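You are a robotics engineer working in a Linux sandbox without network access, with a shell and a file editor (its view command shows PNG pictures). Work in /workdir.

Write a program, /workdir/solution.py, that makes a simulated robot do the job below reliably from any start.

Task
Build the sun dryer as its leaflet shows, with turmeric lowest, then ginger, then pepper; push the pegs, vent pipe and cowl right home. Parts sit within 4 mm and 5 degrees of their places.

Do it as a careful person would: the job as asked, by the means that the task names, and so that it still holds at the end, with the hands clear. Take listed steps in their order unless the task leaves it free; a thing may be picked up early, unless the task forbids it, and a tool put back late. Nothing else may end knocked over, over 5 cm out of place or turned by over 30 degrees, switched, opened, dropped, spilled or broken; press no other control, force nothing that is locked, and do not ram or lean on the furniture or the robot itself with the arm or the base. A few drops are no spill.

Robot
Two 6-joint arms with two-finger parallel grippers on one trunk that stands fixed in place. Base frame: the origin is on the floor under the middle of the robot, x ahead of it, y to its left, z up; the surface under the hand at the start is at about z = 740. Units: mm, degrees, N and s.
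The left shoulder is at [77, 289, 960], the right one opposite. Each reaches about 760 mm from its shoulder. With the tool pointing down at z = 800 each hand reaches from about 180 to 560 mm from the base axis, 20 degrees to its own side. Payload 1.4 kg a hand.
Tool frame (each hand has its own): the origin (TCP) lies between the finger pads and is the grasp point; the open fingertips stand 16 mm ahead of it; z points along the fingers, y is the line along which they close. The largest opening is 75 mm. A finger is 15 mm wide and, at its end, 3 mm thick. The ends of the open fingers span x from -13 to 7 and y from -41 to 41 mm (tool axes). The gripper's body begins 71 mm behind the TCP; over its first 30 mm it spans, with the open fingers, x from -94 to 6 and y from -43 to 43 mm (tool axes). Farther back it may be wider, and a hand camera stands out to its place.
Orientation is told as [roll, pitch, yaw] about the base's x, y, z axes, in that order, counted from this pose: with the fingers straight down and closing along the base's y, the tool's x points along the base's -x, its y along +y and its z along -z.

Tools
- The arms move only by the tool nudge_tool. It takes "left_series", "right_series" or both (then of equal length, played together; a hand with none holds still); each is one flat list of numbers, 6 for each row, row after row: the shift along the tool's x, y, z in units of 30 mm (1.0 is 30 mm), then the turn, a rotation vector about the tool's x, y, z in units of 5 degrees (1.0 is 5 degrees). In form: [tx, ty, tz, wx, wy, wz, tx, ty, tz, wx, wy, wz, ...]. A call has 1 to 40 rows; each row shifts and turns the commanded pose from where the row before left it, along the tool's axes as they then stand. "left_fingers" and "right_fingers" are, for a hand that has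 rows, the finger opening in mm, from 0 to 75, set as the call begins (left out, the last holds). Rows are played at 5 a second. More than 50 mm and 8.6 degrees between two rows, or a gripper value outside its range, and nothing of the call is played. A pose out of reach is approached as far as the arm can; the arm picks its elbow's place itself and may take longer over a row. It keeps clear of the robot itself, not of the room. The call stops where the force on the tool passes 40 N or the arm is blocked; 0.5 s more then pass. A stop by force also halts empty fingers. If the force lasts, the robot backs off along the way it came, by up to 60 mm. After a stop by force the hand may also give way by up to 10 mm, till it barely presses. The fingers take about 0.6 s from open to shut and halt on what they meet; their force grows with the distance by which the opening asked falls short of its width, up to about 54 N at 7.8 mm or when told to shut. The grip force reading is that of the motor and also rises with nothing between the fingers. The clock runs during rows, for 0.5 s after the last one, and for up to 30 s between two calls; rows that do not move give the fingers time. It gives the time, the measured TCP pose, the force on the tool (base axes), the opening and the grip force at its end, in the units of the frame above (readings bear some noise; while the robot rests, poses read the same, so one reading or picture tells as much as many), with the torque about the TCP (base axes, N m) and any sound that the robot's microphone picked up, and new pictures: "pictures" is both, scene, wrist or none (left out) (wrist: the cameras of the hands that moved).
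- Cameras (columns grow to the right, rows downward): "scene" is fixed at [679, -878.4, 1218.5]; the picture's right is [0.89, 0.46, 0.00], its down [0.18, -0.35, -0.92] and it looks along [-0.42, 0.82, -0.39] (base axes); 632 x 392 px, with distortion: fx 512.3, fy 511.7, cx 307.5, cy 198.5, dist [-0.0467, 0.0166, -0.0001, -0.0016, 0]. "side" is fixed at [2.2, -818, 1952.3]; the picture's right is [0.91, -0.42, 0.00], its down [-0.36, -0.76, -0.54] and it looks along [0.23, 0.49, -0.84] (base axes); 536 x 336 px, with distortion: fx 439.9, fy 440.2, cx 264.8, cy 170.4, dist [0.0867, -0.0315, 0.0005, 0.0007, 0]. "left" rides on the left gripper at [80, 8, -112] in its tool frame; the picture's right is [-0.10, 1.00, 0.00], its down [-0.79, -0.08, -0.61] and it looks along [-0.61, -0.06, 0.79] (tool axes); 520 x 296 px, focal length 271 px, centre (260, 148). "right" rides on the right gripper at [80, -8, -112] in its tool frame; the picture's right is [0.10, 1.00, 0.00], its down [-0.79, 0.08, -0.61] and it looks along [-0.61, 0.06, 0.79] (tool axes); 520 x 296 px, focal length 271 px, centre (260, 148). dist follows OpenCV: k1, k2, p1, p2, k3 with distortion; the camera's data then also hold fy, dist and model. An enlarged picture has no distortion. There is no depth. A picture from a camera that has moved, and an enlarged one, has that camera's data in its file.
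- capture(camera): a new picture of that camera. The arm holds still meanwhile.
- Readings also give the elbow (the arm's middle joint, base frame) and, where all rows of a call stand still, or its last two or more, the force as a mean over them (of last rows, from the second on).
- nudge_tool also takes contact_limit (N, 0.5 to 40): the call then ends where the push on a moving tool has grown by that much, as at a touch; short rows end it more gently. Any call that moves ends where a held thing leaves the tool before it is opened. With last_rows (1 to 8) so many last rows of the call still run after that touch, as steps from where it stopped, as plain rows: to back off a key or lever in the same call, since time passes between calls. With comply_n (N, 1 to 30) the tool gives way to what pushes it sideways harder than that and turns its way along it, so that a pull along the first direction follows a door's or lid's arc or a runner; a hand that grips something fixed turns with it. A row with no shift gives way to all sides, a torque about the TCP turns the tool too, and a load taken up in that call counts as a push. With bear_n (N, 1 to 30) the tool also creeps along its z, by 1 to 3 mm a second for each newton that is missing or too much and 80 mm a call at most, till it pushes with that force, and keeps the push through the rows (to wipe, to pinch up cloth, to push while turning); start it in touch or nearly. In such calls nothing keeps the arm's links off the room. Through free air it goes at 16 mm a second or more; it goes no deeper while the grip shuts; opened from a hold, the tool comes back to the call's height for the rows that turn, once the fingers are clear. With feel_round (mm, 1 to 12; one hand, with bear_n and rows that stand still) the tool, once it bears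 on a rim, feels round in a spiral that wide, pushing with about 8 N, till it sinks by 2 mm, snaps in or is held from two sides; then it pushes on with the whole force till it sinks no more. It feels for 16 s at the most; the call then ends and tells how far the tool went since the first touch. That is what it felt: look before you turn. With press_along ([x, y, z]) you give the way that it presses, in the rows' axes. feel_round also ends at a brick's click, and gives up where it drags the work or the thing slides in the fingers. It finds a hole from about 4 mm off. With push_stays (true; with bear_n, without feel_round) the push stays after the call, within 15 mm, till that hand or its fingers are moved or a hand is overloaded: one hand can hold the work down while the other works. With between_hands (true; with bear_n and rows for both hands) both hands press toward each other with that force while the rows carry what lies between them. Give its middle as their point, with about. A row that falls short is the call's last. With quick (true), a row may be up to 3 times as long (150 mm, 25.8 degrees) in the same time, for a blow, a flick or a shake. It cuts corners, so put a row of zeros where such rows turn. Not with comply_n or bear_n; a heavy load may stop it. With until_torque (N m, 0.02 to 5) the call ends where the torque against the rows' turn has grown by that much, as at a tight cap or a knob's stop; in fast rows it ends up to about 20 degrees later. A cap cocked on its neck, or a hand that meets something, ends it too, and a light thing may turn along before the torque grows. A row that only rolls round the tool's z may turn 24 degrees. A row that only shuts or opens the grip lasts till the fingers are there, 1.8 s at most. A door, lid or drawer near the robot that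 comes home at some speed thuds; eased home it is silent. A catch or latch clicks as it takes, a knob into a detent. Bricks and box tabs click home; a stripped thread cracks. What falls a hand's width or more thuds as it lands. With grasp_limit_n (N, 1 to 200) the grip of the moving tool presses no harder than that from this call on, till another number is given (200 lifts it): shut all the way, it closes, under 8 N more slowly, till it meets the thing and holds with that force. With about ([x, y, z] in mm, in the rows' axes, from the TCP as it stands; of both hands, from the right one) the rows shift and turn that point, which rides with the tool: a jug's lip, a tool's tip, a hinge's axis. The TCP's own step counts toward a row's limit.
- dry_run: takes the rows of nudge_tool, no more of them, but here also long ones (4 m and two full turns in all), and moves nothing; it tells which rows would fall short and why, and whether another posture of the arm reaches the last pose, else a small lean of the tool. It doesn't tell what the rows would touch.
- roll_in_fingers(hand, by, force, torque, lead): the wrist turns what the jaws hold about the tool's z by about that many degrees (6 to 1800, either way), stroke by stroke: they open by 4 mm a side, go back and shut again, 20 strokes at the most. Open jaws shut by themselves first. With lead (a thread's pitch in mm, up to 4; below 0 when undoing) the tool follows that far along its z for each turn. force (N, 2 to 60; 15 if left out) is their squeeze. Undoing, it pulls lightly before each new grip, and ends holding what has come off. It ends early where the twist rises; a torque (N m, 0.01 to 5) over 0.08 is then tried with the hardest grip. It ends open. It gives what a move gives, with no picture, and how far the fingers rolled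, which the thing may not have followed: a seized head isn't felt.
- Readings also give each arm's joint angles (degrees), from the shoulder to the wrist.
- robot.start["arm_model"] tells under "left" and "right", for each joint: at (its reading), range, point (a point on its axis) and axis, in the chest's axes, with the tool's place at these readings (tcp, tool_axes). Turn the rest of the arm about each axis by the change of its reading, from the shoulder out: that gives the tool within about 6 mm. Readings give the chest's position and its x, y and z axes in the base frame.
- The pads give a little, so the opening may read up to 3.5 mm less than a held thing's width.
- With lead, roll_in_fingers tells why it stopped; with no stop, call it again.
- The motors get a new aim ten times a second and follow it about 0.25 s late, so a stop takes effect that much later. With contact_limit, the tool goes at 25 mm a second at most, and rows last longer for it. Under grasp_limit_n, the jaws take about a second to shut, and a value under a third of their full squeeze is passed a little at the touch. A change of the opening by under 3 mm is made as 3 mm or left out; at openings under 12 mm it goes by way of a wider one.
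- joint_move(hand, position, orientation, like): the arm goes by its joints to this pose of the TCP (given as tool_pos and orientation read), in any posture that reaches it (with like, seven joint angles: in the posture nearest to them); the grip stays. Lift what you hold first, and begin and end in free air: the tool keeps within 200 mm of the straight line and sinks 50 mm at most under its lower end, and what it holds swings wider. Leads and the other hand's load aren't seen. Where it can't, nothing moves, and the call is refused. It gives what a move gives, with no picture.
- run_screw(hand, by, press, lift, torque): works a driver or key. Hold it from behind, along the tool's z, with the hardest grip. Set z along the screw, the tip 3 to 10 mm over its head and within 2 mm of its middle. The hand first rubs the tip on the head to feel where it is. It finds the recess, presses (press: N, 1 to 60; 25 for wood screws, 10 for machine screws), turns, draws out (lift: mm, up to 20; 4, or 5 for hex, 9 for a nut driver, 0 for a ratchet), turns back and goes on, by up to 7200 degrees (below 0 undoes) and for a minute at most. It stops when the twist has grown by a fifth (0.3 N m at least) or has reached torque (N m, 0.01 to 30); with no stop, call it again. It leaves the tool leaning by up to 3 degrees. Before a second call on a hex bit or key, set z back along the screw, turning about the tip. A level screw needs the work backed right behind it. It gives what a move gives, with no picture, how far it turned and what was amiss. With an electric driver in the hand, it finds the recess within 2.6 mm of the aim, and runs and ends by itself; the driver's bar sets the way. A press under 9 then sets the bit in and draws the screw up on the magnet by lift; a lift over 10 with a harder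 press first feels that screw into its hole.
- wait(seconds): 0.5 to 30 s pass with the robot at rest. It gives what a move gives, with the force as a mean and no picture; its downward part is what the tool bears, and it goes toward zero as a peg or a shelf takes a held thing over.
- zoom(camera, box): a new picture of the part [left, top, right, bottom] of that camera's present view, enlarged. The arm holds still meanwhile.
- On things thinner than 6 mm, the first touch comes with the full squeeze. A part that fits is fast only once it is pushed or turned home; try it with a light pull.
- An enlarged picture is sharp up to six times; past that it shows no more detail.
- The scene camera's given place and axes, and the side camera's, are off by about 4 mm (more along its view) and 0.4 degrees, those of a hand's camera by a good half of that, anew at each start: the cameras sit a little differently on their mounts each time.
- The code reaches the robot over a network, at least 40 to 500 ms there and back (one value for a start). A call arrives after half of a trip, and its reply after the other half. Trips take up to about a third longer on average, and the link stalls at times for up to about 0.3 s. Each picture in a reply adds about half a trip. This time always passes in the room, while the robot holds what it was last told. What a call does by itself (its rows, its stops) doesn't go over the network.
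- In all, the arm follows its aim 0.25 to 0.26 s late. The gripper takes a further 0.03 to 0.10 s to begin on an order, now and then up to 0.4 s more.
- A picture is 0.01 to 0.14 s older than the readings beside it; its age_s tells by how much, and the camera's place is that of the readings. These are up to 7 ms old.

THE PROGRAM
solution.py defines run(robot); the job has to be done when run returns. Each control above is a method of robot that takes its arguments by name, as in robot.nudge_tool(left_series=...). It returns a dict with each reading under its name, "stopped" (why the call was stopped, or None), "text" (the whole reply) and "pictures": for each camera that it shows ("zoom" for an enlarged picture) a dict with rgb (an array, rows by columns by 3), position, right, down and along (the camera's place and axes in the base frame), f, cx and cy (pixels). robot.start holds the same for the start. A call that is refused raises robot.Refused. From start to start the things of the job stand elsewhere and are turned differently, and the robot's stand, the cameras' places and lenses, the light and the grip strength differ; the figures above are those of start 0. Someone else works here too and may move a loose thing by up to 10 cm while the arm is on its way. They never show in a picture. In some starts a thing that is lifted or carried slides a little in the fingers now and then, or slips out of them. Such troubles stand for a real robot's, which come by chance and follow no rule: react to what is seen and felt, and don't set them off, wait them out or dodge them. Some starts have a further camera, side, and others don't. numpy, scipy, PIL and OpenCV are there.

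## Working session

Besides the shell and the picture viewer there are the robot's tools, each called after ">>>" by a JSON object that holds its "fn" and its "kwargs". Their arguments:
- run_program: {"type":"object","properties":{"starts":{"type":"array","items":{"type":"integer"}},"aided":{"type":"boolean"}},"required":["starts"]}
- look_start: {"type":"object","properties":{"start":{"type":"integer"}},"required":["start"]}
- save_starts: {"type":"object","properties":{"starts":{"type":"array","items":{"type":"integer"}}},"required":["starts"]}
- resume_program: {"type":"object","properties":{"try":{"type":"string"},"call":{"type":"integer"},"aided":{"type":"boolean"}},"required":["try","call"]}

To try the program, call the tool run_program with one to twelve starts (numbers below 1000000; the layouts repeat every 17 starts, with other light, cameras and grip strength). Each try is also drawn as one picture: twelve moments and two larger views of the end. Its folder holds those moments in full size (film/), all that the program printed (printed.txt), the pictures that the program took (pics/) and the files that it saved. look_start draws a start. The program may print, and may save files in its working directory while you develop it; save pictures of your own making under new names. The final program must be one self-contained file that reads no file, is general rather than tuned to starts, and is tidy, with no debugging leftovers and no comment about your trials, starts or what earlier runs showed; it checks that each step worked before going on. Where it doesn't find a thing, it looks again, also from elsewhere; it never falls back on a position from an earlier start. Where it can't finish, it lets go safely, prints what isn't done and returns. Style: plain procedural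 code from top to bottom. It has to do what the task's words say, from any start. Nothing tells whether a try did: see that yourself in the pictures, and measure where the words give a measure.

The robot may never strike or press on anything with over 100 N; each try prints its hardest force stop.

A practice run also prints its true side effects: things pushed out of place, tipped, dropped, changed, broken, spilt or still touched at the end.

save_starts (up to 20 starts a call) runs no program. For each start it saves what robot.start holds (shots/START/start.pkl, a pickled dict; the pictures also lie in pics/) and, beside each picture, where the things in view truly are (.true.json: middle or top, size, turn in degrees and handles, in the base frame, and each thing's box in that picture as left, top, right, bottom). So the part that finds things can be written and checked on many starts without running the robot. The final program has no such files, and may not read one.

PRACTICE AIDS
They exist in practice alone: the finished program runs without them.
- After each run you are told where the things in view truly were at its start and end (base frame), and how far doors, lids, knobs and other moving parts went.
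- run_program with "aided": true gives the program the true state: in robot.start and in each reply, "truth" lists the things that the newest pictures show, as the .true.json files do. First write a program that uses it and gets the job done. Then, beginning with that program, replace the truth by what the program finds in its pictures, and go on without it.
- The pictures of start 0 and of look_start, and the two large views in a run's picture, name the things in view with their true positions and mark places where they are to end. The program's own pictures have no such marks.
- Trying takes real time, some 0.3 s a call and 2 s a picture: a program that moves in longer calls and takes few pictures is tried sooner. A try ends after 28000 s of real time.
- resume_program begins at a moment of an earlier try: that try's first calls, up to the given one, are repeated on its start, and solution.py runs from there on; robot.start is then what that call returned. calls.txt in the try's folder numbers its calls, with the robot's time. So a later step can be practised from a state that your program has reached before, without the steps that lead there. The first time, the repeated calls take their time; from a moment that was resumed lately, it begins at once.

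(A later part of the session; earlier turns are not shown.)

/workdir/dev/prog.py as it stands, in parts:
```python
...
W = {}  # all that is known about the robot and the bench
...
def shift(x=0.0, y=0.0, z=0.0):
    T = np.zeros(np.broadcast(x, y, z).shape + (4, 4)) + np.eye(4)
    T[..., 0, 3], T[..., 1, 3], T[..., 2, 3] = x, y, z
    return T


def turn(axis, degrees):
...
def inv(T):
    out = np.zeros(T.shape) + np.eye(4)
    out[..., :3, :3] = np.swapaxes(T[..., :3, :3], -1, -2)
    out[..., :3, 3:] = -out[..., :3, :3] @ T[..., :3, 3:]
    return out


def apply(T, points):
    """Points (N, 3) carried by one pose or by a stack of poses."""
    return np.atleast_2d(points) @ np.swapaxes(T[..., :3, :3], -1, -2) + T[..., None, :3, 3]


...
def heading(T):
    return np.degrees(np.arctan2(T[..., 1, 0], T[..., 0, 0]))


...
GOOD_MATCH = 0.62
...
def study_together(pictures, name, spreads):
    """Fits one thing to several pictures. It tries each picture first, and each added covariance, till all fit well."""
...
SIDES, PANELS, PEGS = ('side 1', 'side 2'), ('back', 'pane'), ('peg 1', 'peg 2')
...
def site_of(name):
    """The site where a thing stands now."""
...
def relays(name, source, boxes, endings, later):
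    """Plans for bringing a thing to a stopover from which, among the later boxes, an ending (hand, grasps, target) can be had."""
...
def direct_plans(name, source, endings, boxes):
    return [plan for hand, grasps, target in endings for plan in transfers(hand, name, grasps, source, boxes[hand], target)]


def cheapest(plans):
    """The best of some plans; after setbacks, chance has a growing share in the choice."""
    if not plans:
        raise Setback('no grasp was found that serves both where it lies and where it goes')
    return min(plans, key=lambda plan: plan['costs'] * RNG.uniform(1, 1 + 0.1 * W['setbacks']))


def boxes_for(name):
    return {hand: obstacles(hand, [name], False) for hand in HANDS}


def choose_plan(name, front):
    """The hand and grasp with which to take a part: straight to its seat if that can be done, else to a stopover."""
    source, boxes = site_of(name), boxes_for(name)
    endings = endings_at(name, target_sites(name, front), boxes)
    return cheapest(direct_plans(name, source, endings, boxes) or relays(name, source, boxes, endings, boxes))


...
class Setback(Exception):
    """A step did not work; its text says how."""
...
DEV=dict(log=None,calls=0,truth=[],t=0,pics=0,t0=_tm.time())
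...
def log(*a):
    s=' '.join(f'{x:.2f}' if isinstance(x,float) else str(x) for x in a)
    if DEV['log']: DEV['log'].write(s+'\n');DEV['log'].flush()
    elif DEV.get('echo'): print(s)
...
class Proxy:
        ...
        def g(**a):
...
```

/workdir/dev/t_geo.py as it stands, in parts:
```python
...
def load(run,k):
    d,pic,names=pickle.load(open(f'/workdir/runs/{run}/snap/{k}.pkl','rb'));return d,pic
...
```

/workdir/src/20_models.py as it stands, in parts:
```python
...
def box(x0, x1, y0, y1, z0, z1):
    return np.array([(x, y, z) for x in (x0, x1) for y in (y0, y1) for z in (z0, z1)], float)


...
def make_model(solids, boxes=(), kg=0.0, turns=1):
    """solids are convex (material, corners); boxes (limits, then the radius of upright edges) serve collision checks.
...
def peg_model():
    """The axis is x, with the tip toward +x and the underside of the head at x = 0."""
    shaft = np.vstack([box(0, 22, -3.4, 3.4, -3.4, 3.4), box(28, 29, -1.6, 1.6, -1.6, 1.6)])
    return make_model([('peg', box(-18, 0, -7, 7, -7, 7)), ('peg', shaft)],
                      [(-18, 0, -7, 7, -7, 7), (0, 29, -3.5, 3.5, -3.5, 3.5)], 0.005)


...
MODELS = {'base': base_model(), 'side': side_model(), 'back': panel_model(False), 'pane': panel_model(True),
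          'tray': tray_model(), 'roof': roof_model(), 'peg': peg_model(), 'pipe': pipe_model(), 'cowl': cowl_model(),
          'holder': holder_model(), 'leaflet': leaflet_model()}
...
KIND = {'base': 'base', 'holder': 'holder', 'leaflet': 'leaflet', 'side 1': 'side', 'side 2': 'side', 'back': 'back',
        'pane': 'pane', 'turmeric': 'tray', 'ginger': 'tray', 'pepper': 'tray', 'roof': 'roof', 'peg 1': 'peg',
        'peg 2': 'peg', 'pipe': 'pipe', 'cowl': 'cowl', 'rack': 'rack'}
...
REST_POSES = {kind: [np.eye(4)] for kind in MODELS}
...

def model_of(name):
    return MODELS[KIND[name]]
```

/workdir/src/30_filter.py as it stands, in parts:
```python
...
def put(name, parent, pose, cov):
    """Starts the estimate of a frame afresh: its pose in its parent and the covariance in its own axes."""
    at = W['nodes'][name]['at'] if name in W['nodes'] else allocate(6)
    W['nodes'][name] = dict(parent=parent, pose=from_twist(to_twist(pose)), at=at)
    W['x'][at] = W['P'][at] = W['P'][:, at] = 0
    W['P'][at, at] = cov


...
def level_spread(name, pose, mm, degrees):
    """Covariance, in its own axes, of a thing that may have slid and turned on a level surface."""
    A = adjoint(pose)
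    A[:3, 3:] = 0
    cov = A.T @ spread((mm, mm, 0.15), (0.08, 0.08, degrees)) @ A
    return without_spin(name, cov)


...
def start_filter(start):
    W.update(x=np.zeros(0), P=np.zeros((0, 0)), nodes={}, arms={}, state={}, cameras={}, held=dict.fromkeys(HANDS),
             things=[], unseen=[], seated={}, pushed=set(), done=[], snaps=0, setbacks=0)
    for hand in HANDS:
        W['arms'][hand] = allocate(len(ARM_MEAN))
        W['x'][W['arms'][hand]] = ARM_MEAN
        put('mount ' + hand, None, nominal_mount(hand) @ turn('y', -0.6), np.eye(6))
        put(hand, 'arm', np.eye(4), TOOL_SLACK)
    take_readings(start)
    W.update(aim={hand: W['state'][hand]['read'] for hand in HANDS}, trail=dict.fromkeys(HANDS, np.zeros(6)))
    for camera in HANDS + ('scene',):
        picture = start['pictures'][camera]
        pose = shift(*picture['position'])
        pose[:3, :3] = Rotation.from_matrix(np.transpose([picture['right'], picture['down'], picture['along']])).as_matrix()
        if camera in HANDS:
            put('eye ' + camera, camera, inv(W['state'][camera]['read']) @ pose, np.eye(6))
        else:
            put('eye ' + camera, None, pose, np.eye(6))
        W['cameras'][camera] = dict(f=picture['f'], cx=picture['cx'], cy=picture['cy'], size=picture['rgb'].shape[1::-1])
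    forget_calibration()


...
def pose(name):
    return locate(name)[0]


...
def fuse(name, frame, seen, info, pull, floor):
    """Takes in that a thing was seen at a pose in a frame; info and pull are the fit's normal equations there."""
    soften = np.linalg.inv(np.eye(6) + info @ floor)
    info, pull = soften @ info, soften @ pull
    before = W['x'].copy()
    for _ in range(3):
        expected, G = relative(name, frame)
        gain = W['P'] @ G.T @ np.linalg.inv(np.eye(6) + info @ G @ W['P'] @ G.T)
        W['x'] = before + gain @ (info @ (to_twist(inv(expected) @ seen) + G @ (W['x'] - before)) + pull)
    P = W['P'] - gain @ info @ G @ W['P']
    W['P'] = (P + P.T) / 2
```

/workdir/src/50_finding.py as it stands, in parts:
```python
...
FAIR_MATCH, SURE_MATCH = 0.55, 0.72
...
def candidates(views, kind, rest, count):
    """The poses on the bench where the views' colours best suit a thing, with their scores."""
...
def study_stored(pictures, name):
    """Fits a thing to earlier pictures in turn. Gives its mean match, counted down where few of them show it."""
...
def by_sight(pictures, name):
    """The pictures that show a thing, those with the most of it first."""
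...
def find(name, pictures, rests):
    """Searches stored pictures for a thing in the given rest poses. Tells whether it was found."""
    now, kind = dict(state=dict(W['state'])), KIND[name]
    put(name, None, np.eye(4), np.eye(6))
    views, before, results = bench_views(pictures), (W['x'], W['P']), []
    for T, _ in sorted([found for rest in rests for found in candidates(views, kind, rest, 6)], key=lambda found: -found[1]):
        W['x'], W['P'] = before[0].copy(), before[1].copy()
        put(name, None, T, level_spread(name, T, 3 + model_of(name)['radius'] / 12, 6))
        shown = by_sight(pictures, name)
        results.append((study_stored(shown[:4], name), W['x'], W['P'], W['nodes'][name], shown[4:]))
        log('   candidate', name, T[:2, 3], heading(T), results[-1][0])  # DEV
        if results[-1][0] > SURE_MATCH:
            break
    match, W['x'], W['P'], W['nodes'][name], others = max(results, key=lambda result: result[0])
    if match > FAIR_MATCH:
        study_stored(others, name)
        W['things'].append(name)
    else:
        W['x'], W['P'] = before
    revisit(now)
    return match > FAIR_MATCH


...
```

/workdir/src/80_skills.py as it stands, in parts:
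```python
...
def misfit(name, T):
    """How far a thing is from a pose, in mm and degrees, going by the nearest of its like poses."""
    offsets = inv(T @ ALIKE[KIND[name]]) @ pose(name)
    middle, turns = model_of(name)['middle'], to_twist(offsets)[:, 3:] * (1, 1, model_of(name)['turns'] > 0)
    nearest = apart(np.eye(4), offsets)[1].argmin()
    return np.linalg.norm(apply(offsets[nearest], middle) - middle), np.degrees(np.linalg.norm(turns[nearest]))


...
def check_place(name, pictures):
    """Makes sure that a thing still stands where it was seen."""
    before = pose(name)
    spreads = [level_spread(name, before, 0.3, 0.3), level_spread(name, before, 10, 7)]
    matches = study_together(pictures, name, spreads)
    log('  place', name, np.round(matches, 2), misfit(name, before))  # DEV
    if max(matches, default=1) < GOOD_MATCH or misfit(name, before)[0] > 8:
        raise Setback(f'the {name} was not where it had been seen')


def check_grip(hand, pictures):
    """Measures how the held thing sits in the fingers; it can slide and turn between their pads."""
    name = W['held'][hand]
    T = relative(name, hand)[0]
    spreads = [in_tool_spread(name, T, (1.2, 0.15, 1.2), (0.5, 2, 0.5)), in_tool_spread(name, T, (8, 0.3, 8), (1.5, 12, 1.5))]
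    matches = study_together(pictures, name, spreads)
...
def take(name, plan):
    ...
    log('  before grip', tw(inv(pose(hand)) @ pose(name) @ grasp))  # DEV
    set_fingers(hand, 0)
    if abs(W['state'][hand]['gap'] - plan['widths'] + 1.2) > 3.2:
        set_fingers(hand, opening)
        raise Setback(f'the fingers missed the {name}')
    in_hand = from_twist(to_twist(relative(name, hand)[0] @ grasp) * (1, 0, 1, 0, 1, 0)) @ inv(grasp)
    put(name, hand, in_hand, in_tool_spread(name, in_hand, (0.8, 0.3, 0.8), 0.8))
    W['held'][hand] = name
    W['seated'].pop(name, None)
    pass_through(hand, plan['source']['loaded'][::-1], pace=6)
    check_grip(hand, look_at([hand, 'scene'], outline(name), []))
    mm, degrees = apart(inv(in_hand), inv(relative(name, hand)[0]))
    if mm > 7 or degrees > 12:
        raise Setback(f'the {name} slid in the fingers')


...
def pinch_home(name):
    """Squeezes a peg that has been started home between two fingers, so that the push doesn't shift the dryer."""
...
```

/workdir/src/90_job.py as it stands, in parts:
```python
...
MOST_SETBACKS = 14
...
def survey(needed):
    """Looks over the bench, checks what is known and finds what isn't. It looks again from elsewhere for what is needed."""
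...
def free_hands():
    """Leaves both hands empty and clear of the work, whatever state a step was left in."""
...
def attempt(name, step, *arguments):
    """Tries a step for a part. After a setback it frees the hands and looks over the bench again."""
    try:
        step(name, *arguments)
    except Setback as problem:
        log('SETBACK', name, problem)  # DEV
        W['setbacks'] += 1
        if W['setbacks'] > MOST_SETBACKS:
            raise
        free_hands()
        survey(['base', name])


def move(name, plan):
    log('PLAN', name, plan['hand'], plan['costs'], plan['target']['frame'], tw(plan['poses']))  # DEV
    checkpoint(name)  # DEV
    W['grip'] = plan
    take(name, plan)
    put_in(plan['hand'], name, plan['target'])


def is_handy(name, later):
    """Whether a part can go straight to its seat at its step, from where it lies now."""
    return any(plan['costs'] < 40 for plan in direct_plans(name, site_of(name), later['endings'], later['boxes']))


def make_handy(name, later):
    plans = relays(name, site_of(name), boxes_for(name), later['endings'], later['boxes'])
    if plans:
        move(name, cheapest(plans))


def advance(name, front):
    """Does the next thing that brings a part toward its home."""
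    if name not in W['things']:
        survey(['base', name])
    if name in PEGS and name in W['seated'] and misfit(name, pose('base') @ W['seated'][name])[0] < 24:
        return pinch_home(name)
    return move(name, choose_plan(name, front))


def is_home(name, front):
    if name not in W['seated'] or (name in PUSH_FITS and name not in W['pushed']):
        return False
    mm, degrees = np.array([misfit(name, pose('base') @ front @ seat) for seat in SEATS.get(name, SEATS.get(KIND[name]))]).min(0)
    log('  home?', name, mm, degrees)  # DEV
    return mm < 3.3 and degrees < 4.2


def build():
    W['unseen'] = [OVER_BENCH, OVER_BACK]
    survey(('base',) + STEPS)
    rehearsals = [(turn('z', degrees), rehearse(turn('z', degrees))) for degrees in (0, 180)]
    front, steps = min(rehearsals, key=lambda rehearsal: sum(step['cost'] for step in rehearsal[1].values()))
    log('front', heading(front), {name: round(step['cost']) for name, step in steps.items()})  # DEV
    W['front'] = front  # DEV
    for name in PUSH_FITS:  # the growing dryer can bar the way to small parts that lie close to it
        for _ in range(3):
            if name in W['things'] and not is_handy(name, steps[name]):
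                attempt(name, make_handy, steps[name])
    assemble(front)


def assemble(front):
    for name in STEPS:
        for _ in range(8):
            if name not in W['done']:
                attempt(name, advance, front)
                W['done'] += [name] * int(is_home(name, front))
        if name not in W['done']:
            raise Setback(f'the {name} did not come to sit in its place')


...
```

```bash
cd /workdir && python3 - <<'E'
def sub(p,a,b):
    s=open(p).read();assert a in s,(p,a);open(p,'w').write(s.replace(a,b))
sub('src/20_models.py','''    shaft = np.vstack([box(0, 22, -3.4, 3.4, -3.4, 3.4), box(28, 29, -1.6, 1.6, -1.6, 1.6)])
    return make_model([('peg', box(-18, 0, -7, 7, -7, 7)), ('peg', shaft)],''','''    shaft = np.vstack([box(-0.2, 22.1, -3.35, 3.35, -3.35, 3.35), box(29.1, 29.2, -1.8, 1.8, -1.8, 1.8)])
    return make_model([('peg', box(-17.8, -0.2, -6.8, 6.8, -6.8, 6.8)), ('peg', shaft)],''')
sub('src/20_models.py','''def model_of(name):
    return MODELS[KIND[name]]''','''def model_of(name):
    return MODELS[KIND[name]]


def lookalikes(name, T):
    """A pose on the bench and, for small things whose ends are hard to tell apart from afar, the same turned end for end."""
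    middle = apply(T, model_of(name)['middle'])[0]
    return [T] + [shift(*middle) @ turn('z', 180) @ shift(*-middle) @ T] * (KIND[name] in ('pipe', 'peg'))''')
sub('src/50_finding.py','''    for T, _ in sorted([found for rest in rests for found in candidates(views, kind, rest, 6)], key=lambda found: -found[1]):
        W['x'], W['P'] = before[0].copy(), before[1].copy()
        put(name, None, T, level_spread(name, T, 3 + model_of(name)['radius'] / 12, 6))
        shown = by_sight(pictures, name)
        results.append((study_stored(shown[:4], name), W['x'], W['P'], W['nodes'][name], shown[4:]))
        log('   candidate', name, T[:2, 3], heading(T), results[-1][0])  # DEV
        if results[-1][0] > SURE_MATCH:
            break
''','''    for place, _ in sorted([found for rest in rests for found in candidates(views, kind, rest, 6)], key=lambda found: -found[1]):
        for T in lookalikes(name, place):
            W['x'], W['P'] = before[0].copy(), before[1].copy()
            put(name, None, T, level_spread(name, T, 3 + model_of(name)['radius'] / 12, 6))
            shown = by_sight(pictures, name)
            results.append((study_stored(shown[:4], name), W['x'], W['P'], W['nodes'][name], shown[4:]))
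            log('   candidate', name, T[:2, 3], heading(T), results[-1][0])  # DEV
        if max(result[0] for result in results) > SURE_MATCH:
            break
''')
sub('src/80_skills.py','''    before = pose(name)
    spreads = [level_spread(name, before, 0.3, 0.3), level_spread(name, before, 10, 7)]
    matches = study_together(pictures, name, spreads)
    log('  place', name, np.round(matches, 2), misfit(name, before))  # DEV
    if max(matches, default=1) < GOOD_MATCH or misfit(name, before)[0] > 8:
        raise Setback(f'the {name} was not where it had been seen')
''','''    before = pose(name)
    spreads = [level_spread(name, before, 0.3, 0.3), level_spread(name, before, 10, 7)]
    matches = study_together(pictures, name, spreads)
    log('  place', name, np.round(matches, 2), misfit(name, before))  # DEV
    if max(matches, default=1) > GOOD_MATCH and misfit(name, before)[0] < 8:
        return
    if max(matches, default=1) < GOOD_MATCH and W['nodes'][name]['parent'] is None:
        for T in lookalikes(name, before)[::-1]:
            put(name, None, T, level_spread(name, T, 4, 4))
            if max(study_together(pictures, name, spreads[:1]), default=0) > GOOD_MATCH:
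                break
    raise Setback(f'the {name} was not where it had been seen')
''')
sub('src/80_skills.py','''    W['seated'].pop(name, None)
    pass_through''','''    W['seated'].pop(name, None)
    W['pushed'].discard(name)
    pass_through''')
sub('src/30_filter.py',"snaps=0, setbacks=0)","snaps=0, setbacks=0, upset=False)")
sub('src/90_job.py','''    """Tries a step for a part. After a setback it frees the hands and looks over the bench again."""
    try:
        step(name, *arguments)
    except Setback as problem:
        log('SETBACK', name, problem)  # DEV
        W['setbacks'] += 1
        if W['setbacks'] > MOST_SETBACKS:
            raise
        free_hands()
        survey(['base', name])
''','''    """Tries a step for a part. After a setback it first frees the hands and looks over the bench again."""
    try:
        if W['upset'] or name not in W['things']:
            free_hands()
            survey(['base', name])
        W['upset'] = False
        step(name, *arguments)
    except Setback as problem:
        log('SETBACK', name, problem)  # DEV
        W['setbacks'] += 1
        W['upset'] = True
        if W['setbacks'] > MOST_SETBACKS:
            raise
''')
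s=open('src/90_job.py').read()
a=s.index('def is_handy');b=s.index('def is_home')
s=s[:a]+'''def make_handy(name, later):
    """Moves a part that could not go straight to its seat at its step to a place from which it can."""
    if all(plan['costs'] > 40 for plan in direct_plans(name, site_of(name), later['endings'], later['boxes'])):
        plans = relays(name, site_of(name), boxes_for(name), later['endings'], later['boxes'])
        if plans:
            move(name, cheapest(plans))


'''+s[b:]
a=s.index('def build():')
s=s[:a]+'''def advance(name, front):
    """Does the next thing that brings a part toward its home."""
    if is_home(name, front):
        W['done'].append(name)
    elif name in PEGS and name in W['seated'] and misfit(name, pose('base') @ W['seated'][name])[0] < 24:
        pinch_home(name)
    else:
        move(name, choose_plan(name, front))


'''+s[a:]
s=s.replace('''        for _ in range(3):
            if name in W['things'] and not is_handy(name, steps[name]):
                attempt(name, make_handy, steps[name])
''','''        for _ in range(3):
            attempt(name, make_handy, steps[name])
            if not W['upset']:
                break
''').replace('''        for _ in range(8):
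            if name not in W['done']:
                attempt(name, advance, front)
                W['done'] += [name] * int(is_home(name, front))
''','''        for _ in range(10):
            if name not in W['done']:
                attempt(name, advance, front)
''')
open('src/90_job.py','w').write(s)
E
echo "MOST_SETBACKS=5" > dev/few.py
python3 build.py dev/few.py
cat > dev/t_x.py <<'E'
from tools import *
d,pics,truth=pickle.load(open('/workdir/runs/024_start31/survey_done.pkl','rb'));W.update(d)
prog.DEV['echo']=0
for n in('pipe','peg 1'):
  W['things'].remove(n);prog.log=lambda *a:print(*a) if 'cand' in a[0] else None
  print(find(n,pics,REST_POSES[KIND[n]]),heading(pose(n)@inv(REST_POSES[KIND[n]][0])))
E
python3 dev/t_x.py; sed -n 1,80p dev/t_find.py
```

```text
   candidate pipe [583.5   99.38] 59.99999999999999 0.6952087482800656
   candidate pipe [556.5   52.62] -120.00000000000001 0.8841511254224338
True -124.06855980809668
   candidate peg 1 [264.58  42.69] 75.0 0.916703302463566
   candidate peg 1 [267.53  53.7 ] -105.00000000000001 0.542767572007231
True 72.9344451638744
from t_cand import *
import prog
def survey_of(s,verbose=False):
    pics,truth=load_survey(s);L=truth_of(s,truth);o=[];t0=time.time();lines=[]
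    prog.log=lambda *a: lines.append(a)
    for n in ('base','rack','roof')+TRAYS+('leaflet','pipe','cowl','peg 1','peg 2'):
        k=KIND[n];lines.clear();ok=find(n,pics,REST_POSES[k]) if n!='rack' else find_rack(pics) or 'holder' in W['things'];c=[f'{a[-1]:.2f}' for a in lines if 'candidate' in a[0]]
        r=n[:3]+('' if ok else ' FAIL')+' '+'/'.join(c)
        same=[m for m in L if KIND[m]==k]
        if ok and same:
            T=pose(n if n!='rack' else 'holder');m=min(same,key=lambda m:apart(L[m],T)[0]);d=apart(L[m],T)[0];M={0:360,1:360,2:180}[MODELS[k]['turns']]
            ax=2 if k=='pipe' else 0;a=np.degrees(np.arctan2(T[1,ax],T[0,ax])-np.arctan2(L[m][1,ax],L[m][0,ax]))*(k!='cowl')
            r+=f"({d:.0f},{(a+M/2)%M-M/2:.0f})"
        o.append(r)
    name_trays(pics,TRAYS);o.append(str([round(apart(L[n],pose(n))[0]) for n in TRAYS]));note_bench(pics)
    print(s,' | '.join(o),f"{len(W['unseen'])} boxes {time.time()-t0:.0f}s",flush=True)
    return pics,L
if __name__=='__main__':
    for s in map(int,sys.argv[1:]):
        pics,L=survey_of(s)
        pickle.dump(({k:v for k,v in W.items() if k!='layers'},L),open(f'/tmp/found{s}.pkl','wb'))
```

>>> {"fn": "run_program", "kwargs": {"starts": [27,31,18,22], "aided": true}}

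```text
start 27: the program ran to its end; ended at 1074 s after 754 calls; force stops 0; side effects: none; picture: runs/025_start27/film.png
truly, at the start (base frame, mm): slate dryer base middle [467.0, -3.0, 760.0], turned 24.0 degrees; dryer side middle [571.0, -191.0, 832.0], turned -80.0 degrees; dryer side middle [579.0, -240.0, 832.0], turned 100.0 degrees; black back panel middle [591.0, -304.0, 814.0], turned 10.0 degrees; turmeric tray middle [289.0, 273.0, 749.0], turned 171.0 degrees; ginger tray middle [453.0, 269.0, 749.0], turned -91.0 degrees; pepper tray middle [521.0, 457.0, 749.0], turned 135.0 degrees; framed front pane middle [599.0, -353.0, 814.0], turned 10.0 degrees; glazed dryer roof middle [300.0, -329.0, 754.0], turned 94.0 degrees; roof peg middle [332.0, 165.0, 747.0], turned 99.0 degrees; roof peg middle [260.0, 59.0, 747.0], turned -168.0 degrees; black vent pipe middle [576.0, 185.0, 754.0], turned -75.0 degrees; vent cowl middle [568.0, 308.0, 754.0], turned 57.0 degrees; panel holder middle [585.0, -270.0, 756.0], turned -80.0 degrees; red handwheel middle [310.0, 625.0, 748.0], turned -90.0 degrees; press spindle middle [495.0, 645.0, 785.0], turned -90.0 degrees
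truly, at the end (base frame, mm): slate dryer base middle [467.0, -3.0, 760.0], turned 24.0 degrees; dryer side middle [536.0, 27.0, 840.0], turned -156.0 degrees; dryer side middle [500.0, -228.0, 780.0], turned -170.0 degrees; black back panel middle [491.0, -56.0, 822.0], turned 23.0 degrees; turmeric tray middle [466.0, -5.0, 794.0], turned -156.0 degrees; ginger tray middle [453.0, 269.0, 749.0], turned -91.0 degrees; pepper tray middle [521.0, 457.0, 749.0], turned 135.0 degrees; framed front pane middle [599.0, -353.0, 814.0], turned 10.0 degrees; glazed dryer roof middle [300.0, -329.0, 754.0], turned 94.0 degrees; roof peg middle [278.0, 462.0, 747.0], turned -78.0 degrees; roof peg middle [295.0, 134.0, 747.0], turned 90.0 degrees; black vent pipe middle [576.0, 185.0, 754.0], turned -75.0 degrees; vent cowl middle [568.0, 308.0, 754.0], turned 57.0 degrees; red handwheel middle [310.0, 625.0, 748.0], turned -90.0 degrees; press spindle middle [495.0, 645.0, 785.0], turned -90.0 degrees; press beam middle [400.0, 695.0, 750.0], turned -90.0 degrees
Stopped: the turmeric did not come to sit in its place
Not done: turmeric, ginger, pepper, pane, roof, peg 1, peg 2, pipe, cowl
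setbacks 1 cpu 54

start 31: the program ran to its end; ended at 955 s after 690 calls; force stops 0; side effects: none; picture: runs/025_start31/film.png
truly, at the start (base frame, mm): slate dryer base middle [430.0, 8.0, 760.0], turned -93.0 degrees; dryer side middle [487.0, -222.0, 832.0], turned -86.0 degrees; dryer side middle [491.0, -272.0, 832.0], turned 94.0 degrees; black back panel middle [495.0, -336.0, 814.0], turned 4.0 degrees; turmeric tray middle [286.0, 291.0, 749.0], turned -88.0 degrees; ginger tray middle [451.0, 243.0, 749.0], turned -94.0 degrees; pepper tray middle [345.0, 448.0, 749.0], turned -11.0 degrees; framed front pane middle [498.0, -386.0, 814.0], turned 4.0 degrees; glazed dryer roof middle [304.0, -255.0, 754.0], turned -95.0 degrees; roof peg middle [274.0, 53.0, 747.0], turned 73.0 degrees; roof peg middle [233.0, -51.0, 747.0], turned -144.0 degrees; black vent pipe middle [580.0, 81.0, 754.0], turned -124.0 degrees; vent cowl middle [568.0, 331.0, 754.0], turned 169.0 degrees; panel holder middle [493.0, -302.0, 756.0], turned -86.0 degrees; sun dryer leaflet middle [737.0, 163.0, 873.0], turned -86.0 degrees
truly, at the end (base frame, mm): slate dryer base middle [430.0, 8.0, 760.0], turned -93.0 degrees; dryer side middle [434.0, 83.0, 840.0], turned -93.0 degrees; dryer side middle [465.0, -225.0, 785.0], turned 106.0 degrees; black back panel middle [488.0, 5.0, 822.0], turned 87.0 degrees; turmeric tray middle [431.0, 9.0, 794.0], turned 87.0 degrees; ginger tray middle [451.0, 243.0, 749.0], turned -94.0 degrees; pepper tray middle [345.0, 448.0, 749.0], turned -11.0 degrees; framed front pane middle [498.0, -386.0, 814.0], turned 4.0 degrees; glazed dryer roof middle [304.0, -255.0, 754.0], turned -94.0 degrees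; roof peg middle [274.0, 53.0, 747.0], turned 73.0 degrees; roof peg middle [495.0, 397.0, 747.0], turned -136.0 degrees; black vent pipe middle [257.0, 150.0, 755.0], turned -50.0 degrees; vent cowl middle [568.0, 331.0, 754.0], turned 169.0 degrees; red handwheel middle [310.0, 625.0, 748.0], turned -90.0 degrees; press spindle middle [495.0, 645.0, 785.0], turned -90.0 degrees; press beam middle [400.0, 695.0, 750.0], turned -90.0 degrees
Stopped: the turmeric did not come to sit in its place
Not done: turmeric, ginger, pepper, pane, roof, peg 1, peg 2, pipe, cowl
setbacks 1 cpu 51

start 18: the program ran to its end; ended at 1075 s after 604 calls; force stops 0; side effects: none; picture: runs/025_start18/film.png
truly, at the start (base frame, mm): slate dryer base middle [485.0, -80.0, 760.0], turned 69.0 degrees; dryer side middle [609.0, -291.0, 832.0], turned -112.0 degrees; dryer side middle [590.0, -338.0, 832.0], turned 68.0 degrees; black back panel middle [566.0, -398.0, 814.0], turned -22.0 degrees; turmeric tray middle [337.0, 176.0, 749.0], turned 162.0 degrees; ginger tray middle [501.0, 157.0, 749.0], turned -86.0 degrees; pepper tray middle [385.0, 371.0, 749.0], turned 82.0 degrees; framed front pane middle [547.0, -444.0, 814.0], turned -22.0 degrees; glazed dryer roof middle [356.0, -403.0, 754.0], turned -97.0 degrees; roof peg middle [291.0, 32.0, 747.0], turned 11.0 degrees; roof peg middle [318.0, -119.0, 747.0], turned -176.0 degrees; black vent pipe middle [617.0, 193.0, 754.0], turned -61.0 degrees; vent cowl middle [601.0, 283.0, 754.0], turned -101.0 degrees; panel holder middle [579.0, -365.0, 756.0], turned -112.0 degrees
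truly, at the end (base frame, mm): slate dryer base middle [485.0, -80.0, 760.0], turned 70.0 degrees; dryer side middle [512.0, -9.0, 840.0], turned -110.0 degrees; dryer side middle [459.0, -151.0, 840.0], turned 70.0 degrees; black back panel middle [540.0, -100.0, 822.0], turned 70.0 degrees; turmeric tray middle [487.0, -80.0, 799.0], turned 70.0 degrees; ginger tray middle [487.0, -82.0, 831.0], turned -110.0 degrees; pepper tray middle [487.0, -81.0, 863.0], turned -110.0 degrees; framed front pane middle [431.0, -60.0, 822.0], turned 70.0 degrees; glazed dryer roof middle [486.0, -80.0, 899.0], turned -110.0 degrees; roof peg middle [456.0, -158.0, 904.0], turned 69.0 degrees; roof peg middle [290.0, -67.0, 747.0], turned -77.0 degrees; black vent pipe middle [284.0, -195.0, 754.0], turned -74.0 degrees; vent cowl middle [601.0, 283.0, 754.0], turned -101.0 degrees; red handwheel middle [360.0, 525.0, 748.0], turned -90.0 degrees; wing nut middle [365.0, 615.0, 749.0], turned -120.0 degrees; press spindle middle [545.0, 545.0, 785.0], turned -90.0 degrees
Stopped: the peg 1 did not come to sit in its place
Not done: peg 1, peg 2, pipe, cowl
setbacks 0 cpu 46

start 22: the program ran to its end; ended at 810 s after 566 calls; force stops 0; side effects: none; picture: runs/025_start22/film.png
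truly, at the start (base frame, mm): slate dryer base middle [448.0, -73.0, 760.0], turned 178.0 degrees; dryer side middle [448.0, -252.0, 832.0], turned -88.0 degrees; dryer side middle [449.0, -302.0, 832.0], turned 92.0 degrees; black back panel middle [452.0, -367.0, 814.0], turned 2.0 degrees; turmeric tray middle [239.0, 173.0, 749.0], turned 54.0 degrees; ginger tray middle [409.0, 201.0, 749.0], turned -90.0 degrees; pepper tray middle [289.0, 365.0, 749.0], turned 175.0 degrees; framed front pane middle [453.0, -417.0, 814.0], turned 2.0 degrees; glazed dryer roof middle [273.0, -296.0, 754.0], turned -89.0 degrees; roof peg middle [257.0, 4.0, 747.0], turned 84.0 degrees; roof peg middle [274.0, -94.0, 747.0], turned -90.0 degrees; black vent pipe middle [539.0, 102.0, 754.0], turned -69.0 degrees; vent cowl middle [524.0, 237.0, 754.0], turned -167.0 degrees; panel holder middle [450.0, -332.0, 756.0], turned -88.0 degrees; sun dryer leaflet middle [705.0, 95.0, 873.0], turned -94.0 degrees
truly, at the end (base frame, mm): slate dryer base middle [448.0, -73.0, 760.0], turned 178.0 degrees; dryer side middle [524.0, -76.0, 840.0], turned 178.0 degrees; dryer side middle [374.0, -69.0, 840.0], turned -2.0 degrees; black back panel middle [446.0, -130.0, 822.0], turned -2.0 degrees; turmeric tray middle [450.0, -73.0, 799.0], turned 177.0 degrees; ginger tray middle [449.0, -74.0, 831.0], turned -3.0 degrees; pepper tray middle [450.0, -73.0, 863.0], turned 178.0 degrees; framed front pane middle [450.0, -14.0, 822.0], turned -2.0 degrees; glazed dryer roof middle [449.0, -72.0, 899.0], turned 178.0 degrees; roof peg middle [365.0, -69.0, 904.0], turned -2.0 degrees; roof peg middle [283.0, -477.0, 747.0], turned 114.0 degrees; black vent pipe middle [539.0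, 102.0, 754.0], turned -69.0 degrees; vent cowl middle [524.0, 237.0, 754.0], turned -167.0 degrees; press spindle middle [445.0, 595.0, 785.0], turned -90.0 degrees; red handwheel middle [260.0, 575.0, 748.0], turned -90.0 degrees; brass column middle [445.0, 655.0, 792.0], turned -90.0 degrees
Stopped: the peg 1 did not come to sit in its place
Not done: peg 1, peg 2, pipe, cowl
setbacks 0 cpu 45
```

```bash
cd /workdir && cat > dev/g.sh <<'E'
#!/bin/bash
# usage: g.sh run [from] [to]
sed -n "${2:-1},${3:-99999}{=;p}" /workdir/runs/$1/log.txt | paste -d: - - | grep -E "${P:-SETBACK|PLAN|place|  grip|result|held misfit|pinch|home\?}" | sed -E 's/np.float64\(([0-9]+\.[0-9]{2})[0-9e-]*\)/\1/g; s/ +/ /g' | cut -c1-${C:-150}
E
chmod +x dev/g.sh; dev/g.sh 025_start31 | sed -n '17,75p'
```

```text
377: held misfit 0.74 0.27
389: result pipe [0.83 0.8 ] (2.76, 0.09)
391:PLAN side 1 right 7.03 base [ -0. -3.86 126.6 -104.1 104.1 37.89]
405: place side 1 [0.9] (0.21, 0.10)
412: place side 1 [0.87] (0.08, 0.11)
427: grip side 1 [0.83 0.8 ] slid [-0.36 -0.21 0.29 -0.03 -0.01 -0.12]
436: grip side 1 [0.9 0.8] slid [-0.36 -0.26 0.5 -0.03 -0.07 -0.09]
451: grip side 1 [0.84 0.82] slid [-0.32 -0.3 0.56 -0.04 -0.01 -0.04]
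483: grip side 1 [0.9 0.81] slid [-0.22 -0.31 0.51 -0.05 0.08 -0.01]
485: held misfit 0.38 0.12
498: result side 1 [0.95 0.91] (0.27, 0.11)
500: home? side 1 0.27 0.12
501:PLAN side 2 right 6.28 base [ 0. 3.44 126.91 107.29 107.29 -33.83]
516: place side 2 [0.88] (0.22, 0.15)
523: place side 2 [0.9] (0.12, 0.02)
538: grip side 2 [0.82 0.86] slid [-0.26 -0.21 0.01 -0.15 -0.14 0.24]
551: grip side 2 [0.89 0.82] slid [-0.17 -0.21 -0.14 -0.15 -0.05 0.09]
565: grip side 2 [0.88 0.82] slid [-0.25 -0.2 -0.03 -0.15 -0.04 0.08]
592: grip side 2 [0.91 0.81] slid [-0.18 -0.22 -0.1 -0.14 0.05 0.04]
594: held misfit 0.46 0.17
609: result side 2 [0.96 0.92] (0.51, 0.12)
611: home? side 2 0.52 0.12
612:PLAN back right 10.50 base [ -4.01 0. 102.46 0. 138.01 -0. ]
616:SETBACK back the arm was stopped on its way
732:PLAN back right 10.53 base [ -4.01 0. 102.46 0. 138.01 -0. ]
744: place back [0.88] (0.69, 0.11)
751: place back [0.85] (0.47, 0.06)
768: grip back [0.91 0.93] slid [-0.18 -0.09 -0.57 0.12 0.1 0.04]
781: grip back [0.99 0.83] slid [-0.2 -0.05 -0.23 0.02 0.2 0.1 ]
801: grip back [0.98 0.77] slid [-0.1 -0.03 -0.82 0.07 0.15 -0.02]
842: grip back [0.98 0.91] slid [ 0.18 -0.04 -1.06 0.06 0.03 0.16]
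844: held misfit 0.62 0.31
868: result back [0.97 0.64] (0.86, 0.12)
870: home? back 0.79 0.13
871:PLAN turmeric left 13.23 base [-25.25 -45.7 25.93 0. 174.01 0. ]
884: place turmeric [0.96] (0.25, 0.30)
891: place turmeric [0.97] (0.12, 0.06)
905: grip turmeric [0.84 0.9 ] slid [-0.76 0.16 0.2 -0.25 0.2 -0.13]
920: grip turmeric [0.97 0.94] slid [-0.85 0.18 0.33 -0.04 0.06 0.04]
936: grip turmeric [0.96 0.93] slid [-0.86 0.21 0.33 0.1 0.02 0.06]
976: grip turmeric [0.97 0.9 ] slid [-0.47 0.21 0. -0.6 0.36 0.02]
978: held misfit 0.76 0.81
1001: result turmeric [0.86 0.95] (5.43, 4.48)
1003: home? turmeric 5.37 4.49
1004:PLAN turmeric right 12.46 base [ 25.25 -45.7 25.93 179.77 -0. -9.42]
1022: place turmeric [0.95] (1.17, 0.17)
1031: place turmeric [0.91] (0.15, 0.08)
1051: grip turmeric [0.89 0.9 ] slid [-0.38 0.14 0.07 -0.2 0.13 -0.01]
1071: grip turmeric [0.95 0.89] slid [-0.21 0.12 -0.06 -0.21 0.09 -0.06]
1095: grip turmeric [0.94 0.89] slid [-0.39 0.1 0.22 -0.21 0.13 -0.04]
1146: grip turmeric [0.78 0.73] slid [ 0.23 0.04 -0.16 0.26 0.16 0. ]
1148: held misfit 1.75 0.71
1168: result turmeric [0.96 0.95] (4.82, 4.20)
1170: home? turmeric 4.57 4.20
1171:PLAN turmeric right 12.48 base [ 25.25 -45.7 25.93 179.77 -0. -9.42]
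1186: place turmeric [0.98] (0.35, 0.20)
1193: place turmeric [0.91] (0.19, 0.04)
1213: grip turmeric [0.88 0.89] slid [-0.24 0.04 0.24 -0.22 -0.04 -0.08]
1233: grip turmeric [0.96 0.89] slid [-0.12 0.04 0.09 -0.24 -0.06 -0.08]
```

```bash
cd /workdir && dev/g.sh 025_start22 | tail -48
```

```text
1254: result pane [0.96 0.94] (0.75, 0.62)
1256: home? pane 0.70 0.60
1257:PLAN roof right 14.23 base [ 0.67 -2.5 33.66 -102.02 -132.96 -13.43]
1268: place roof [0.92] (0.13, 0.03)
1279: place roof [0.91] (0.17, 0.05)
1301: grip roof [0.9 0.74] slid [ 0.42 0.01 0.14 0.14 -0. -0.13]
1321: grip roof [0.84 0.92] slid [ 0.4 0.07 0.17 0.19 -0.06 -0.1 ]
1352: grip roof [0.84 0.89] slid [ 0.4 0.08 0.18 0.16 -0.03 -0.11]
1396: grip roof [0.78 0.85] slid [ 0.53 0.16 0.01 0.38 -0.45 -0.21]
1398: held misfit 1.06 0.32
1428: result roof [0.87 0.74] (0.86, 0.34)
1430: home? roof 0.37 0.25
1431:PLAN peg 1 right 14.40 base [-12.98 0. 14.11 0. 165.01 0. ]
1444: place peg 1 [0.88] (0.30, 0.32)
1453: place peg 1 [0.85] (0.07, 0.23)
1471: grip peg 1 [0.8 0.8] slid [-0.06 0.29 -0.09 0.48 -0.66 -0.06]
1490: grip peg 1 [0.79 0.84] slid [ 0.13 0.27 -1.14 0.75 0.32 -0.32]
1509: grip peg 1 [0.8 0.83] slid [-0.1 0.29 -0.69 0.85 0.24 -0.21]
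1549: grip peg 1 [0.88 0.73] slid [-0.05 0.16 -1. 0.72 1.45 0.45]
1551: held misfit 0.81 1.62
1574: result peg 1 [0.97 0.96] (0.94, 1.34)
1576: pinch left 8.69 6.00 723 [ -2.49 17.15 14.26 91.13 92.92 -43.66]
1605:== checkpoint pinch peg 1 call 438 cpu 38 wall 647
1627: pinched False [0.78 0.93] (1.23, 1.61)
1629: pinch right 1.22 5.92 768 [ -2.45 -15.94 16.23 -103.81 116.44 23.51]
1658:== checkpoint pinch peg 1 call 452 cpu 39 wall 668
1682: pinched False [0.88 0.97] (1.10, 1.29)
1684: pinch right 1.04 5.92 727 [ -3.33 -12.89 18.28 -114.58 117.74 5.66]
1717:== checkpoint pinch peg 1 call 468 cpu 40 wall 685
1741: pinched False [0.89 0.91] (1.12, 2.35)
1743: pinch right 1.06 6.12 756 [ -2.31 -13.79 17.95 -99.41 104.95 34.32]
1777:== checkpoint pinch peg 1 call 484 cpu 40 wall 700
1801: pinched False [0.81 0.97] (1.34, 1.57)
1803: pinch right 1.31 6.11 750 [ -3.25 -12.03 19.56 -113.31 119.27 6.26]
1831:== checkpoint pinch peg 1 call 497 cpu 41 wall 716
1855: pinched False [0.9 0.92] (1.33, 1.74)
1857: pinch left 1.28 5.68 756 [ -2.58 14.87 16.77 103.04 103.35 -30.02]
1892:== checkpoint pinch peg 1 call 514 cpu 42 wall 738
1916: pinched False [0.78 0.96] (1.15, 0.69)
1918: pinch right 1.12 5.97 788 [ -1.73 -12.6 17.72 -112.4 129.68 8.21]
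1947:== checkpoint pinch peg 1 call 528 cpu 43 wall 759
1970: pinched False [0.87 0.96] (1.30, 2.07)
1972: pinch right 1.28 6.12 720 [ -3.37 -14.63 16.81 -107.9 117.58 12.5 ]
2005:== checkpoint pinch peg 1 call 544 cpu 43 wall 775
2029: pinched False [0.9 0.97] (1.03, 1.73)
2031: pinch right 0.98 5.82 744 [ -2.66 -13.56 17.97 -112.38 109.6 17.99]
2059:== checkpoint pinch peg 1 call 557 cpu 44 wall 791
2083: pinched False [0.84 0.96] (0.98, 0.98)
```

```bash
cd /workdir && sed -n '594,622p' runs/025_start31/log.txt | cut -c1-260; grep -n -E "still|candidate" runs/025_start31/log.txt | tail -18 | cut -c1-100
```

```text
  held misfit 0.46 0.17
  lead [ 2.07  0.06  1.7  -0.08  0.25  0.58]
  [169] 266s nudge_tool right n3 0.0mm pos[422.4, -70.6, 887.1] F[0.1, 0.06, 0.16] gap29.8 g0.0 right_fingers=30.0
  [170] 268s nudge_tool right n3 20.5mm pos[424.9, -68.5, 903.6] F[-0.3, 0.8, -1.6] gap29.8 g0.0 
  [171] 269s nudge_tool right n4 26.0mm pos[422.7, -71.2, 929.6] F[0.1, -0.3, -1.2] gap29.8 g0.0 
  [172] 269s zoom camera=right box=[144, 0, 434, 165]
  [173] 269s zoom camera=scene box=[245, 125, 381, 210]
    snap 173
      fit right f486 side 1 m0.87 n40 w1.2 d0.4mm 0.1deg
      fit right f486 base m0.99 n51 w0.8 d0.3mm 0.0deg
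    snap 173b
      fit scene f2007 base m0.90 n132 w0.5 d0.1mm 0.0deg
      fit scene f2007 side 1 m0.92 n176 w0.7 d0.2mm 0.1deg
      fit right f486 side 2 m0.96 n86 w6.9 d0.3mm 0.3deg
      fit scene f2007 side 2 m0.92 n437 w0.9 d0.4mm 0.2deg
  result side 2 [0.96 0.92] (np.float64(0.5184021024971915), np.float64(0.12235468876477706))
    truth side 2 in base [-68.45  -9.57  99.78] est [-75.54   0.07 100.05] yaw 87.00 est 86.40 tilt 0 [760.0, 920.0] [26.0, 140.0, 160.0]
  home? side 2 0.52 0.12
PLAN back right 10.50 base [ -4.01   0.   102.46   0.   138.01  -0.  ]
== checkpoint back call 173 cpu 25 wall 318
  [174] 272s nudge_tool right n4 30.0mm pos[420.5, -72.4, 957.6] F[0.2, -0.9, -3.3] gap15.8 g10.8 right_fingers=14.0
  [175] 275s nudge_tool right n16 278.1mm pos[461.1, -280.8, 926.2] F[1.4, -0.4, 1.0] gap13.9 g0.0 right_fingers=14.0 STOPPED stopped in row 12 (right hand): the held thing left the tool; the commanded pose is now the measured one || stopped in row 12 (right h
SETBACK back the arm was stopped on its way
  lead [0. 0. 0. 0. 0. 0.]
  [176] 277s nudge_tool right n7 40.4mm pos[461.2, -281.6, 964.6] F[0.1, -0.2, -0.6] gap13.9 g0.1 contact_limit=20
  [177] 281s nudge_tool right n17 304.5mm pos[305.9, -473.4, 1122.5] F[-0.2, 0.3, -1.4] gap13.9 g0.2 
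  [178] 281s capture camera=scene
  [179] 288s nudge_tool left n30 75.4mm pos[366.6, 445.7, 1126.8] F[-2.3, -0.3, -1.5] gap12.0 g0.1 left_fingers=12.0
  [180] 288s capture camera=left
167:   candidate cowl [554. 320.] 0.00 0.79
177:   candidate peg 1 [264.58  42.69] 75.00 0.92
182:   candidate peg 1 [267.53  53.7 ] -105.00 0.55
189:   candidate peg 2 [228.76 -53.25] -150.00 0.88
194:   candidate peg 2 [218.89 -58.95] 30.00 0.50
659:   still base 4 0.89
668:   still holder 4 0.64
673:   still roof 4 0.86
678:   still back 4 0.90
684:   still pane 4 0.82
692:   still turmeric 4 0.88
698:   still ginger 4 0.86
703:   still pepper 4 0.87
708:   still leaflet 4 0.85
714:   still pipe 4 0.90
720:   still cowl 4 0.77
725:   still peg 1 4 0.91
730:   still peg 2 4 0.86
```

View /workdir/runs/025_start31/film.png

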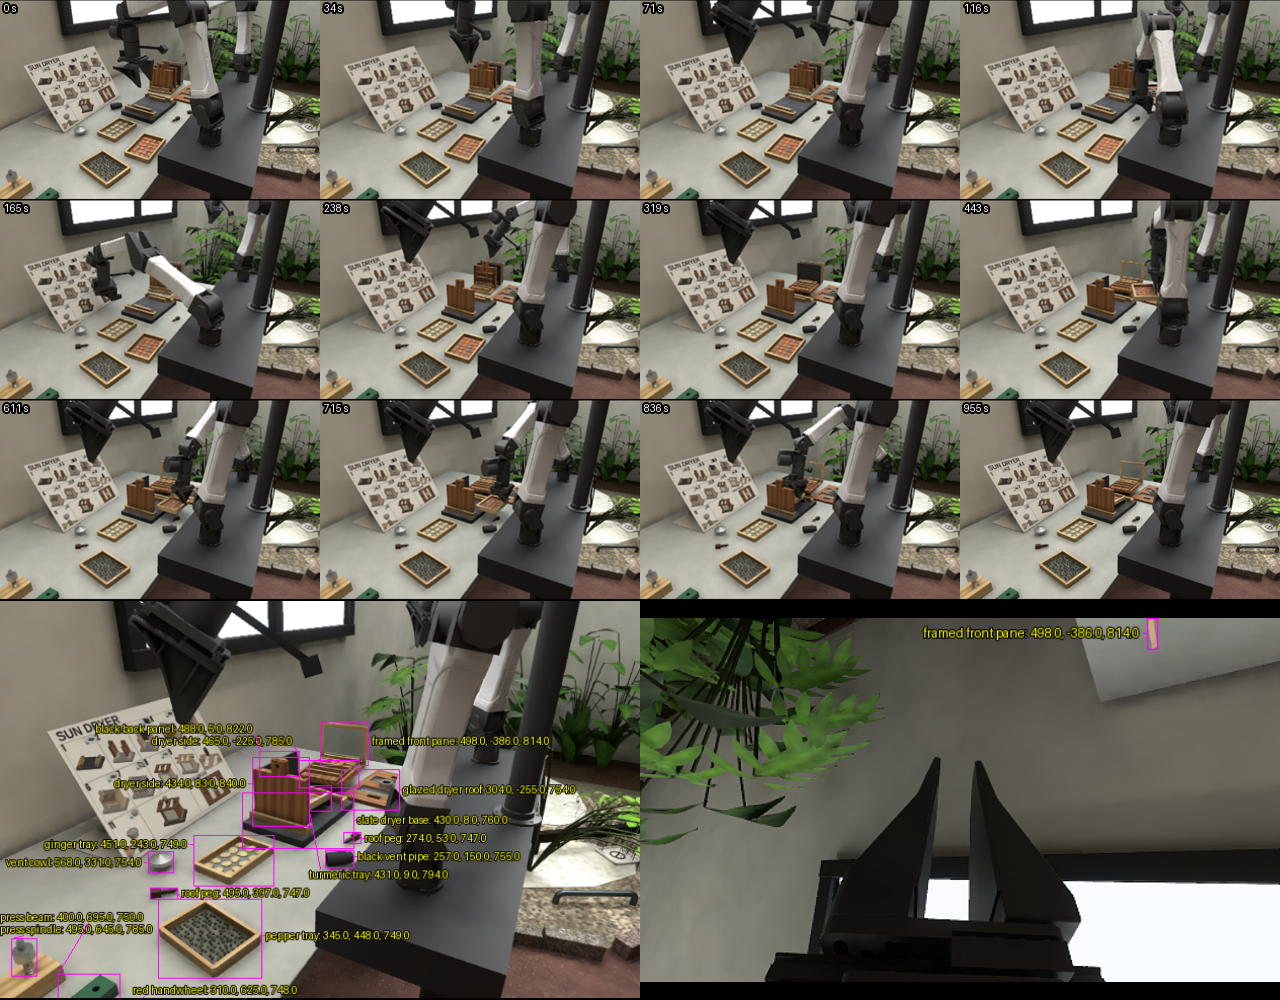

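```bash
cd /workdir && sed -n '1519,1548p;1576,1628p' runs/025_start22/log.txt | grep -v -E "  fit|snap |zoom|miss" | cut -c1-200; grep -c heard runs/025_start22/log.txt runs/025_start18/log.txt; grep -E "fingers=0" runs/025_start18/log.txt | tail -8 | cut -c1-200
```

```text
  [421] 576s nudge_tool right n2 4.5mm pos[315.3, -58.1, 921.9] F[-2.4, -1.7, -1.4] gap12.9 g54.0 contact_limit=16
  at [-20.98   0.96   0.47] lag -0.32 [-0.36 -0.15 -0.08 -0.18 -0.1  -0.11]
  [422] 577s nudge_tool right n1 4.1mm pos[318.8, -59.4, 921.2] F[-3.4, -0.8, -0.7] gap12.9 g53.9 contact_limit=16
  at [-16.98   0.77   0.47] lag 0.25 [ 0.38 -1.21  0.41 -0.08 -0.07 -0.11]
  [423] 578s nudge_tool right n2 4.2mm pos[322.7, -57.7, 921.6] F[-3.2, -1.4, -1.4] gap12.9 g53.8 contact_limit=16
  at [-12.99   0.59   0.48] lag 0.51 [ 0.5   0.76 -0.13  0.24  0.34 -0.  ]
  [424] 579s nudge_tool right n4 15.6mm pos[336.2, -58.8, 921.7] F[-3.0, -1.8, -2.2] gap12.9 g54.1 contact_limit=16
  at [0.  0.  0.5] lag 0.43 [ 0.42  0.6  -0.09 -0.19  0.27 -0.08]
  pinch left 8.69 6.00 723 [ -2.49  17.15  14.26  91.13  92.92 -43.66]
  [432] 591s nudge_tool right n25 487.1mm pos[319.2, -475.4, 1131.3] F[-0.4, 0.7, -1.3] gap25.9 g0.0 
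  [433] 598s nudge_tool left n34 637.5mm pos[359.5, -51.8, 944.8] F[0.2, 0.8, 2.3] gap65.0 g0.1 left_fingers=65.38970173947519
  [434] 599s nudge_tool left n2 11.2mm pos[361.5, -50.1, 933.9] F[-0.4, -0.1, 1.8] gap65.0 g0.1 
  [437] 601s nudge_tool left n5 18.2mm pos[362.1, -49.4, 916.1] F[0.2, 0.8, 1.8] gap65.0 g0.1 contact_limit=14
  [438] 602s nudge_tool left n1 2.8mm pos[360.3, -50.7, 916.1] F[0.1, 0.6, 1.0] gap65.0 g0.1 
== checkpoint pinch peg 1 call 438 cpu 38 wall 647
  [439] 608s nudge_tool left n3 0.0mm pos[357.1, -51.4, 915.6] F[-2.07, 3.15, 1.16] gap33.3 g54.0 left_fingers=0.0
  [440] 609s nudge_tool left n3 0.0mm pos[357.1, -51.4, 915.6] F[-2.12, 3.11, 1.06] gap33.2 g53.4 left_fingers=0.0
  [441] 611s nudge_tool left n3 0.0mm pos[359.1, -51.4, 915.9] F[0.32, 0.29, 0.73] gap52.2 g0.1 left_fingers=52.0
  [442] 612s nudge_tool left n3 19.8mm pos[359.9, -52.2, 934.0] F[-1.1, 0.7, -1.0] gap52.2 g0.1 
  [443] 613s nudge_tool left n3 24.3mm pos[360.0, -50.1, 958.2] F[-0.5, -0.9, -2.0] gap52.2 g0.0 
  pinched False [0.78 0.93] (np.float64(1.2312844001278955), np.float64(1.610303978810852))
    truth peg 1 in base [-71.5    0.48 163.9 ] est [-83.12  -0.26 164.48] yaw -3.00 est -1.20 tilt 0 [897.0, 911.0] [47.0, 14.0, 14.0]
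runs/025_start22/log.txt:0
runs/025_start18/log.txt:0
  [555] 986s nudge_tool right n3 0.0mm pos[438.7, -163.3, 919.2] F[1.62, 1.25, 1.7] gap33.5 g54.4 right_fingers=0.0
  [556] 987s nudge_tool right n3 0.0mm pos[438.7, -163.3, 919.2] F[1.52, 1.18, 1.23] gap33.5 g54.2 right_fingers=0.0
  [568] 1009s nudge_tool right n3 0.0mm pos[444.4, -166.4, 920.0] F[-2.1, -1.08, 2.98] gap33.2 g54.3 right_fingers=0.0
  [569] 1010s nudge_tool right n3 0.0mm pos[444.4, -166.5, 920.0] F[-1.52, -0.67, 3.31] gap33.2 g54.0 right_fingers=0.0
  [584] 1036s nudge_tool right n3 0.0mm pos[441.0, -163.5, 916.6] F[-1.55, 0.94, 3.16] gap33.5 g53.9 right_fingers=0.0
  [585] 1038s nudge_tool right n3 0.0mm pos[441.0, -163.6, 916.6] F[-1.96, 1.02, 3.65] gap33.5 g54.4 right_fingers=0.0
  [596] 1058s nudge_tool right n3 0.0mm pos[441.5, -164.5, 913.5] F[-3.41, 0.54, 2.46] gap33.5 g54.3 right_fingers=0.0
  [597] 1060s nudge_tool right n3 0.0mm pos[441.5, -164.5, 913.5] F[-3.75, 0.84, 2.63] gap33.5 g54.1 right_fingers=0.0
```

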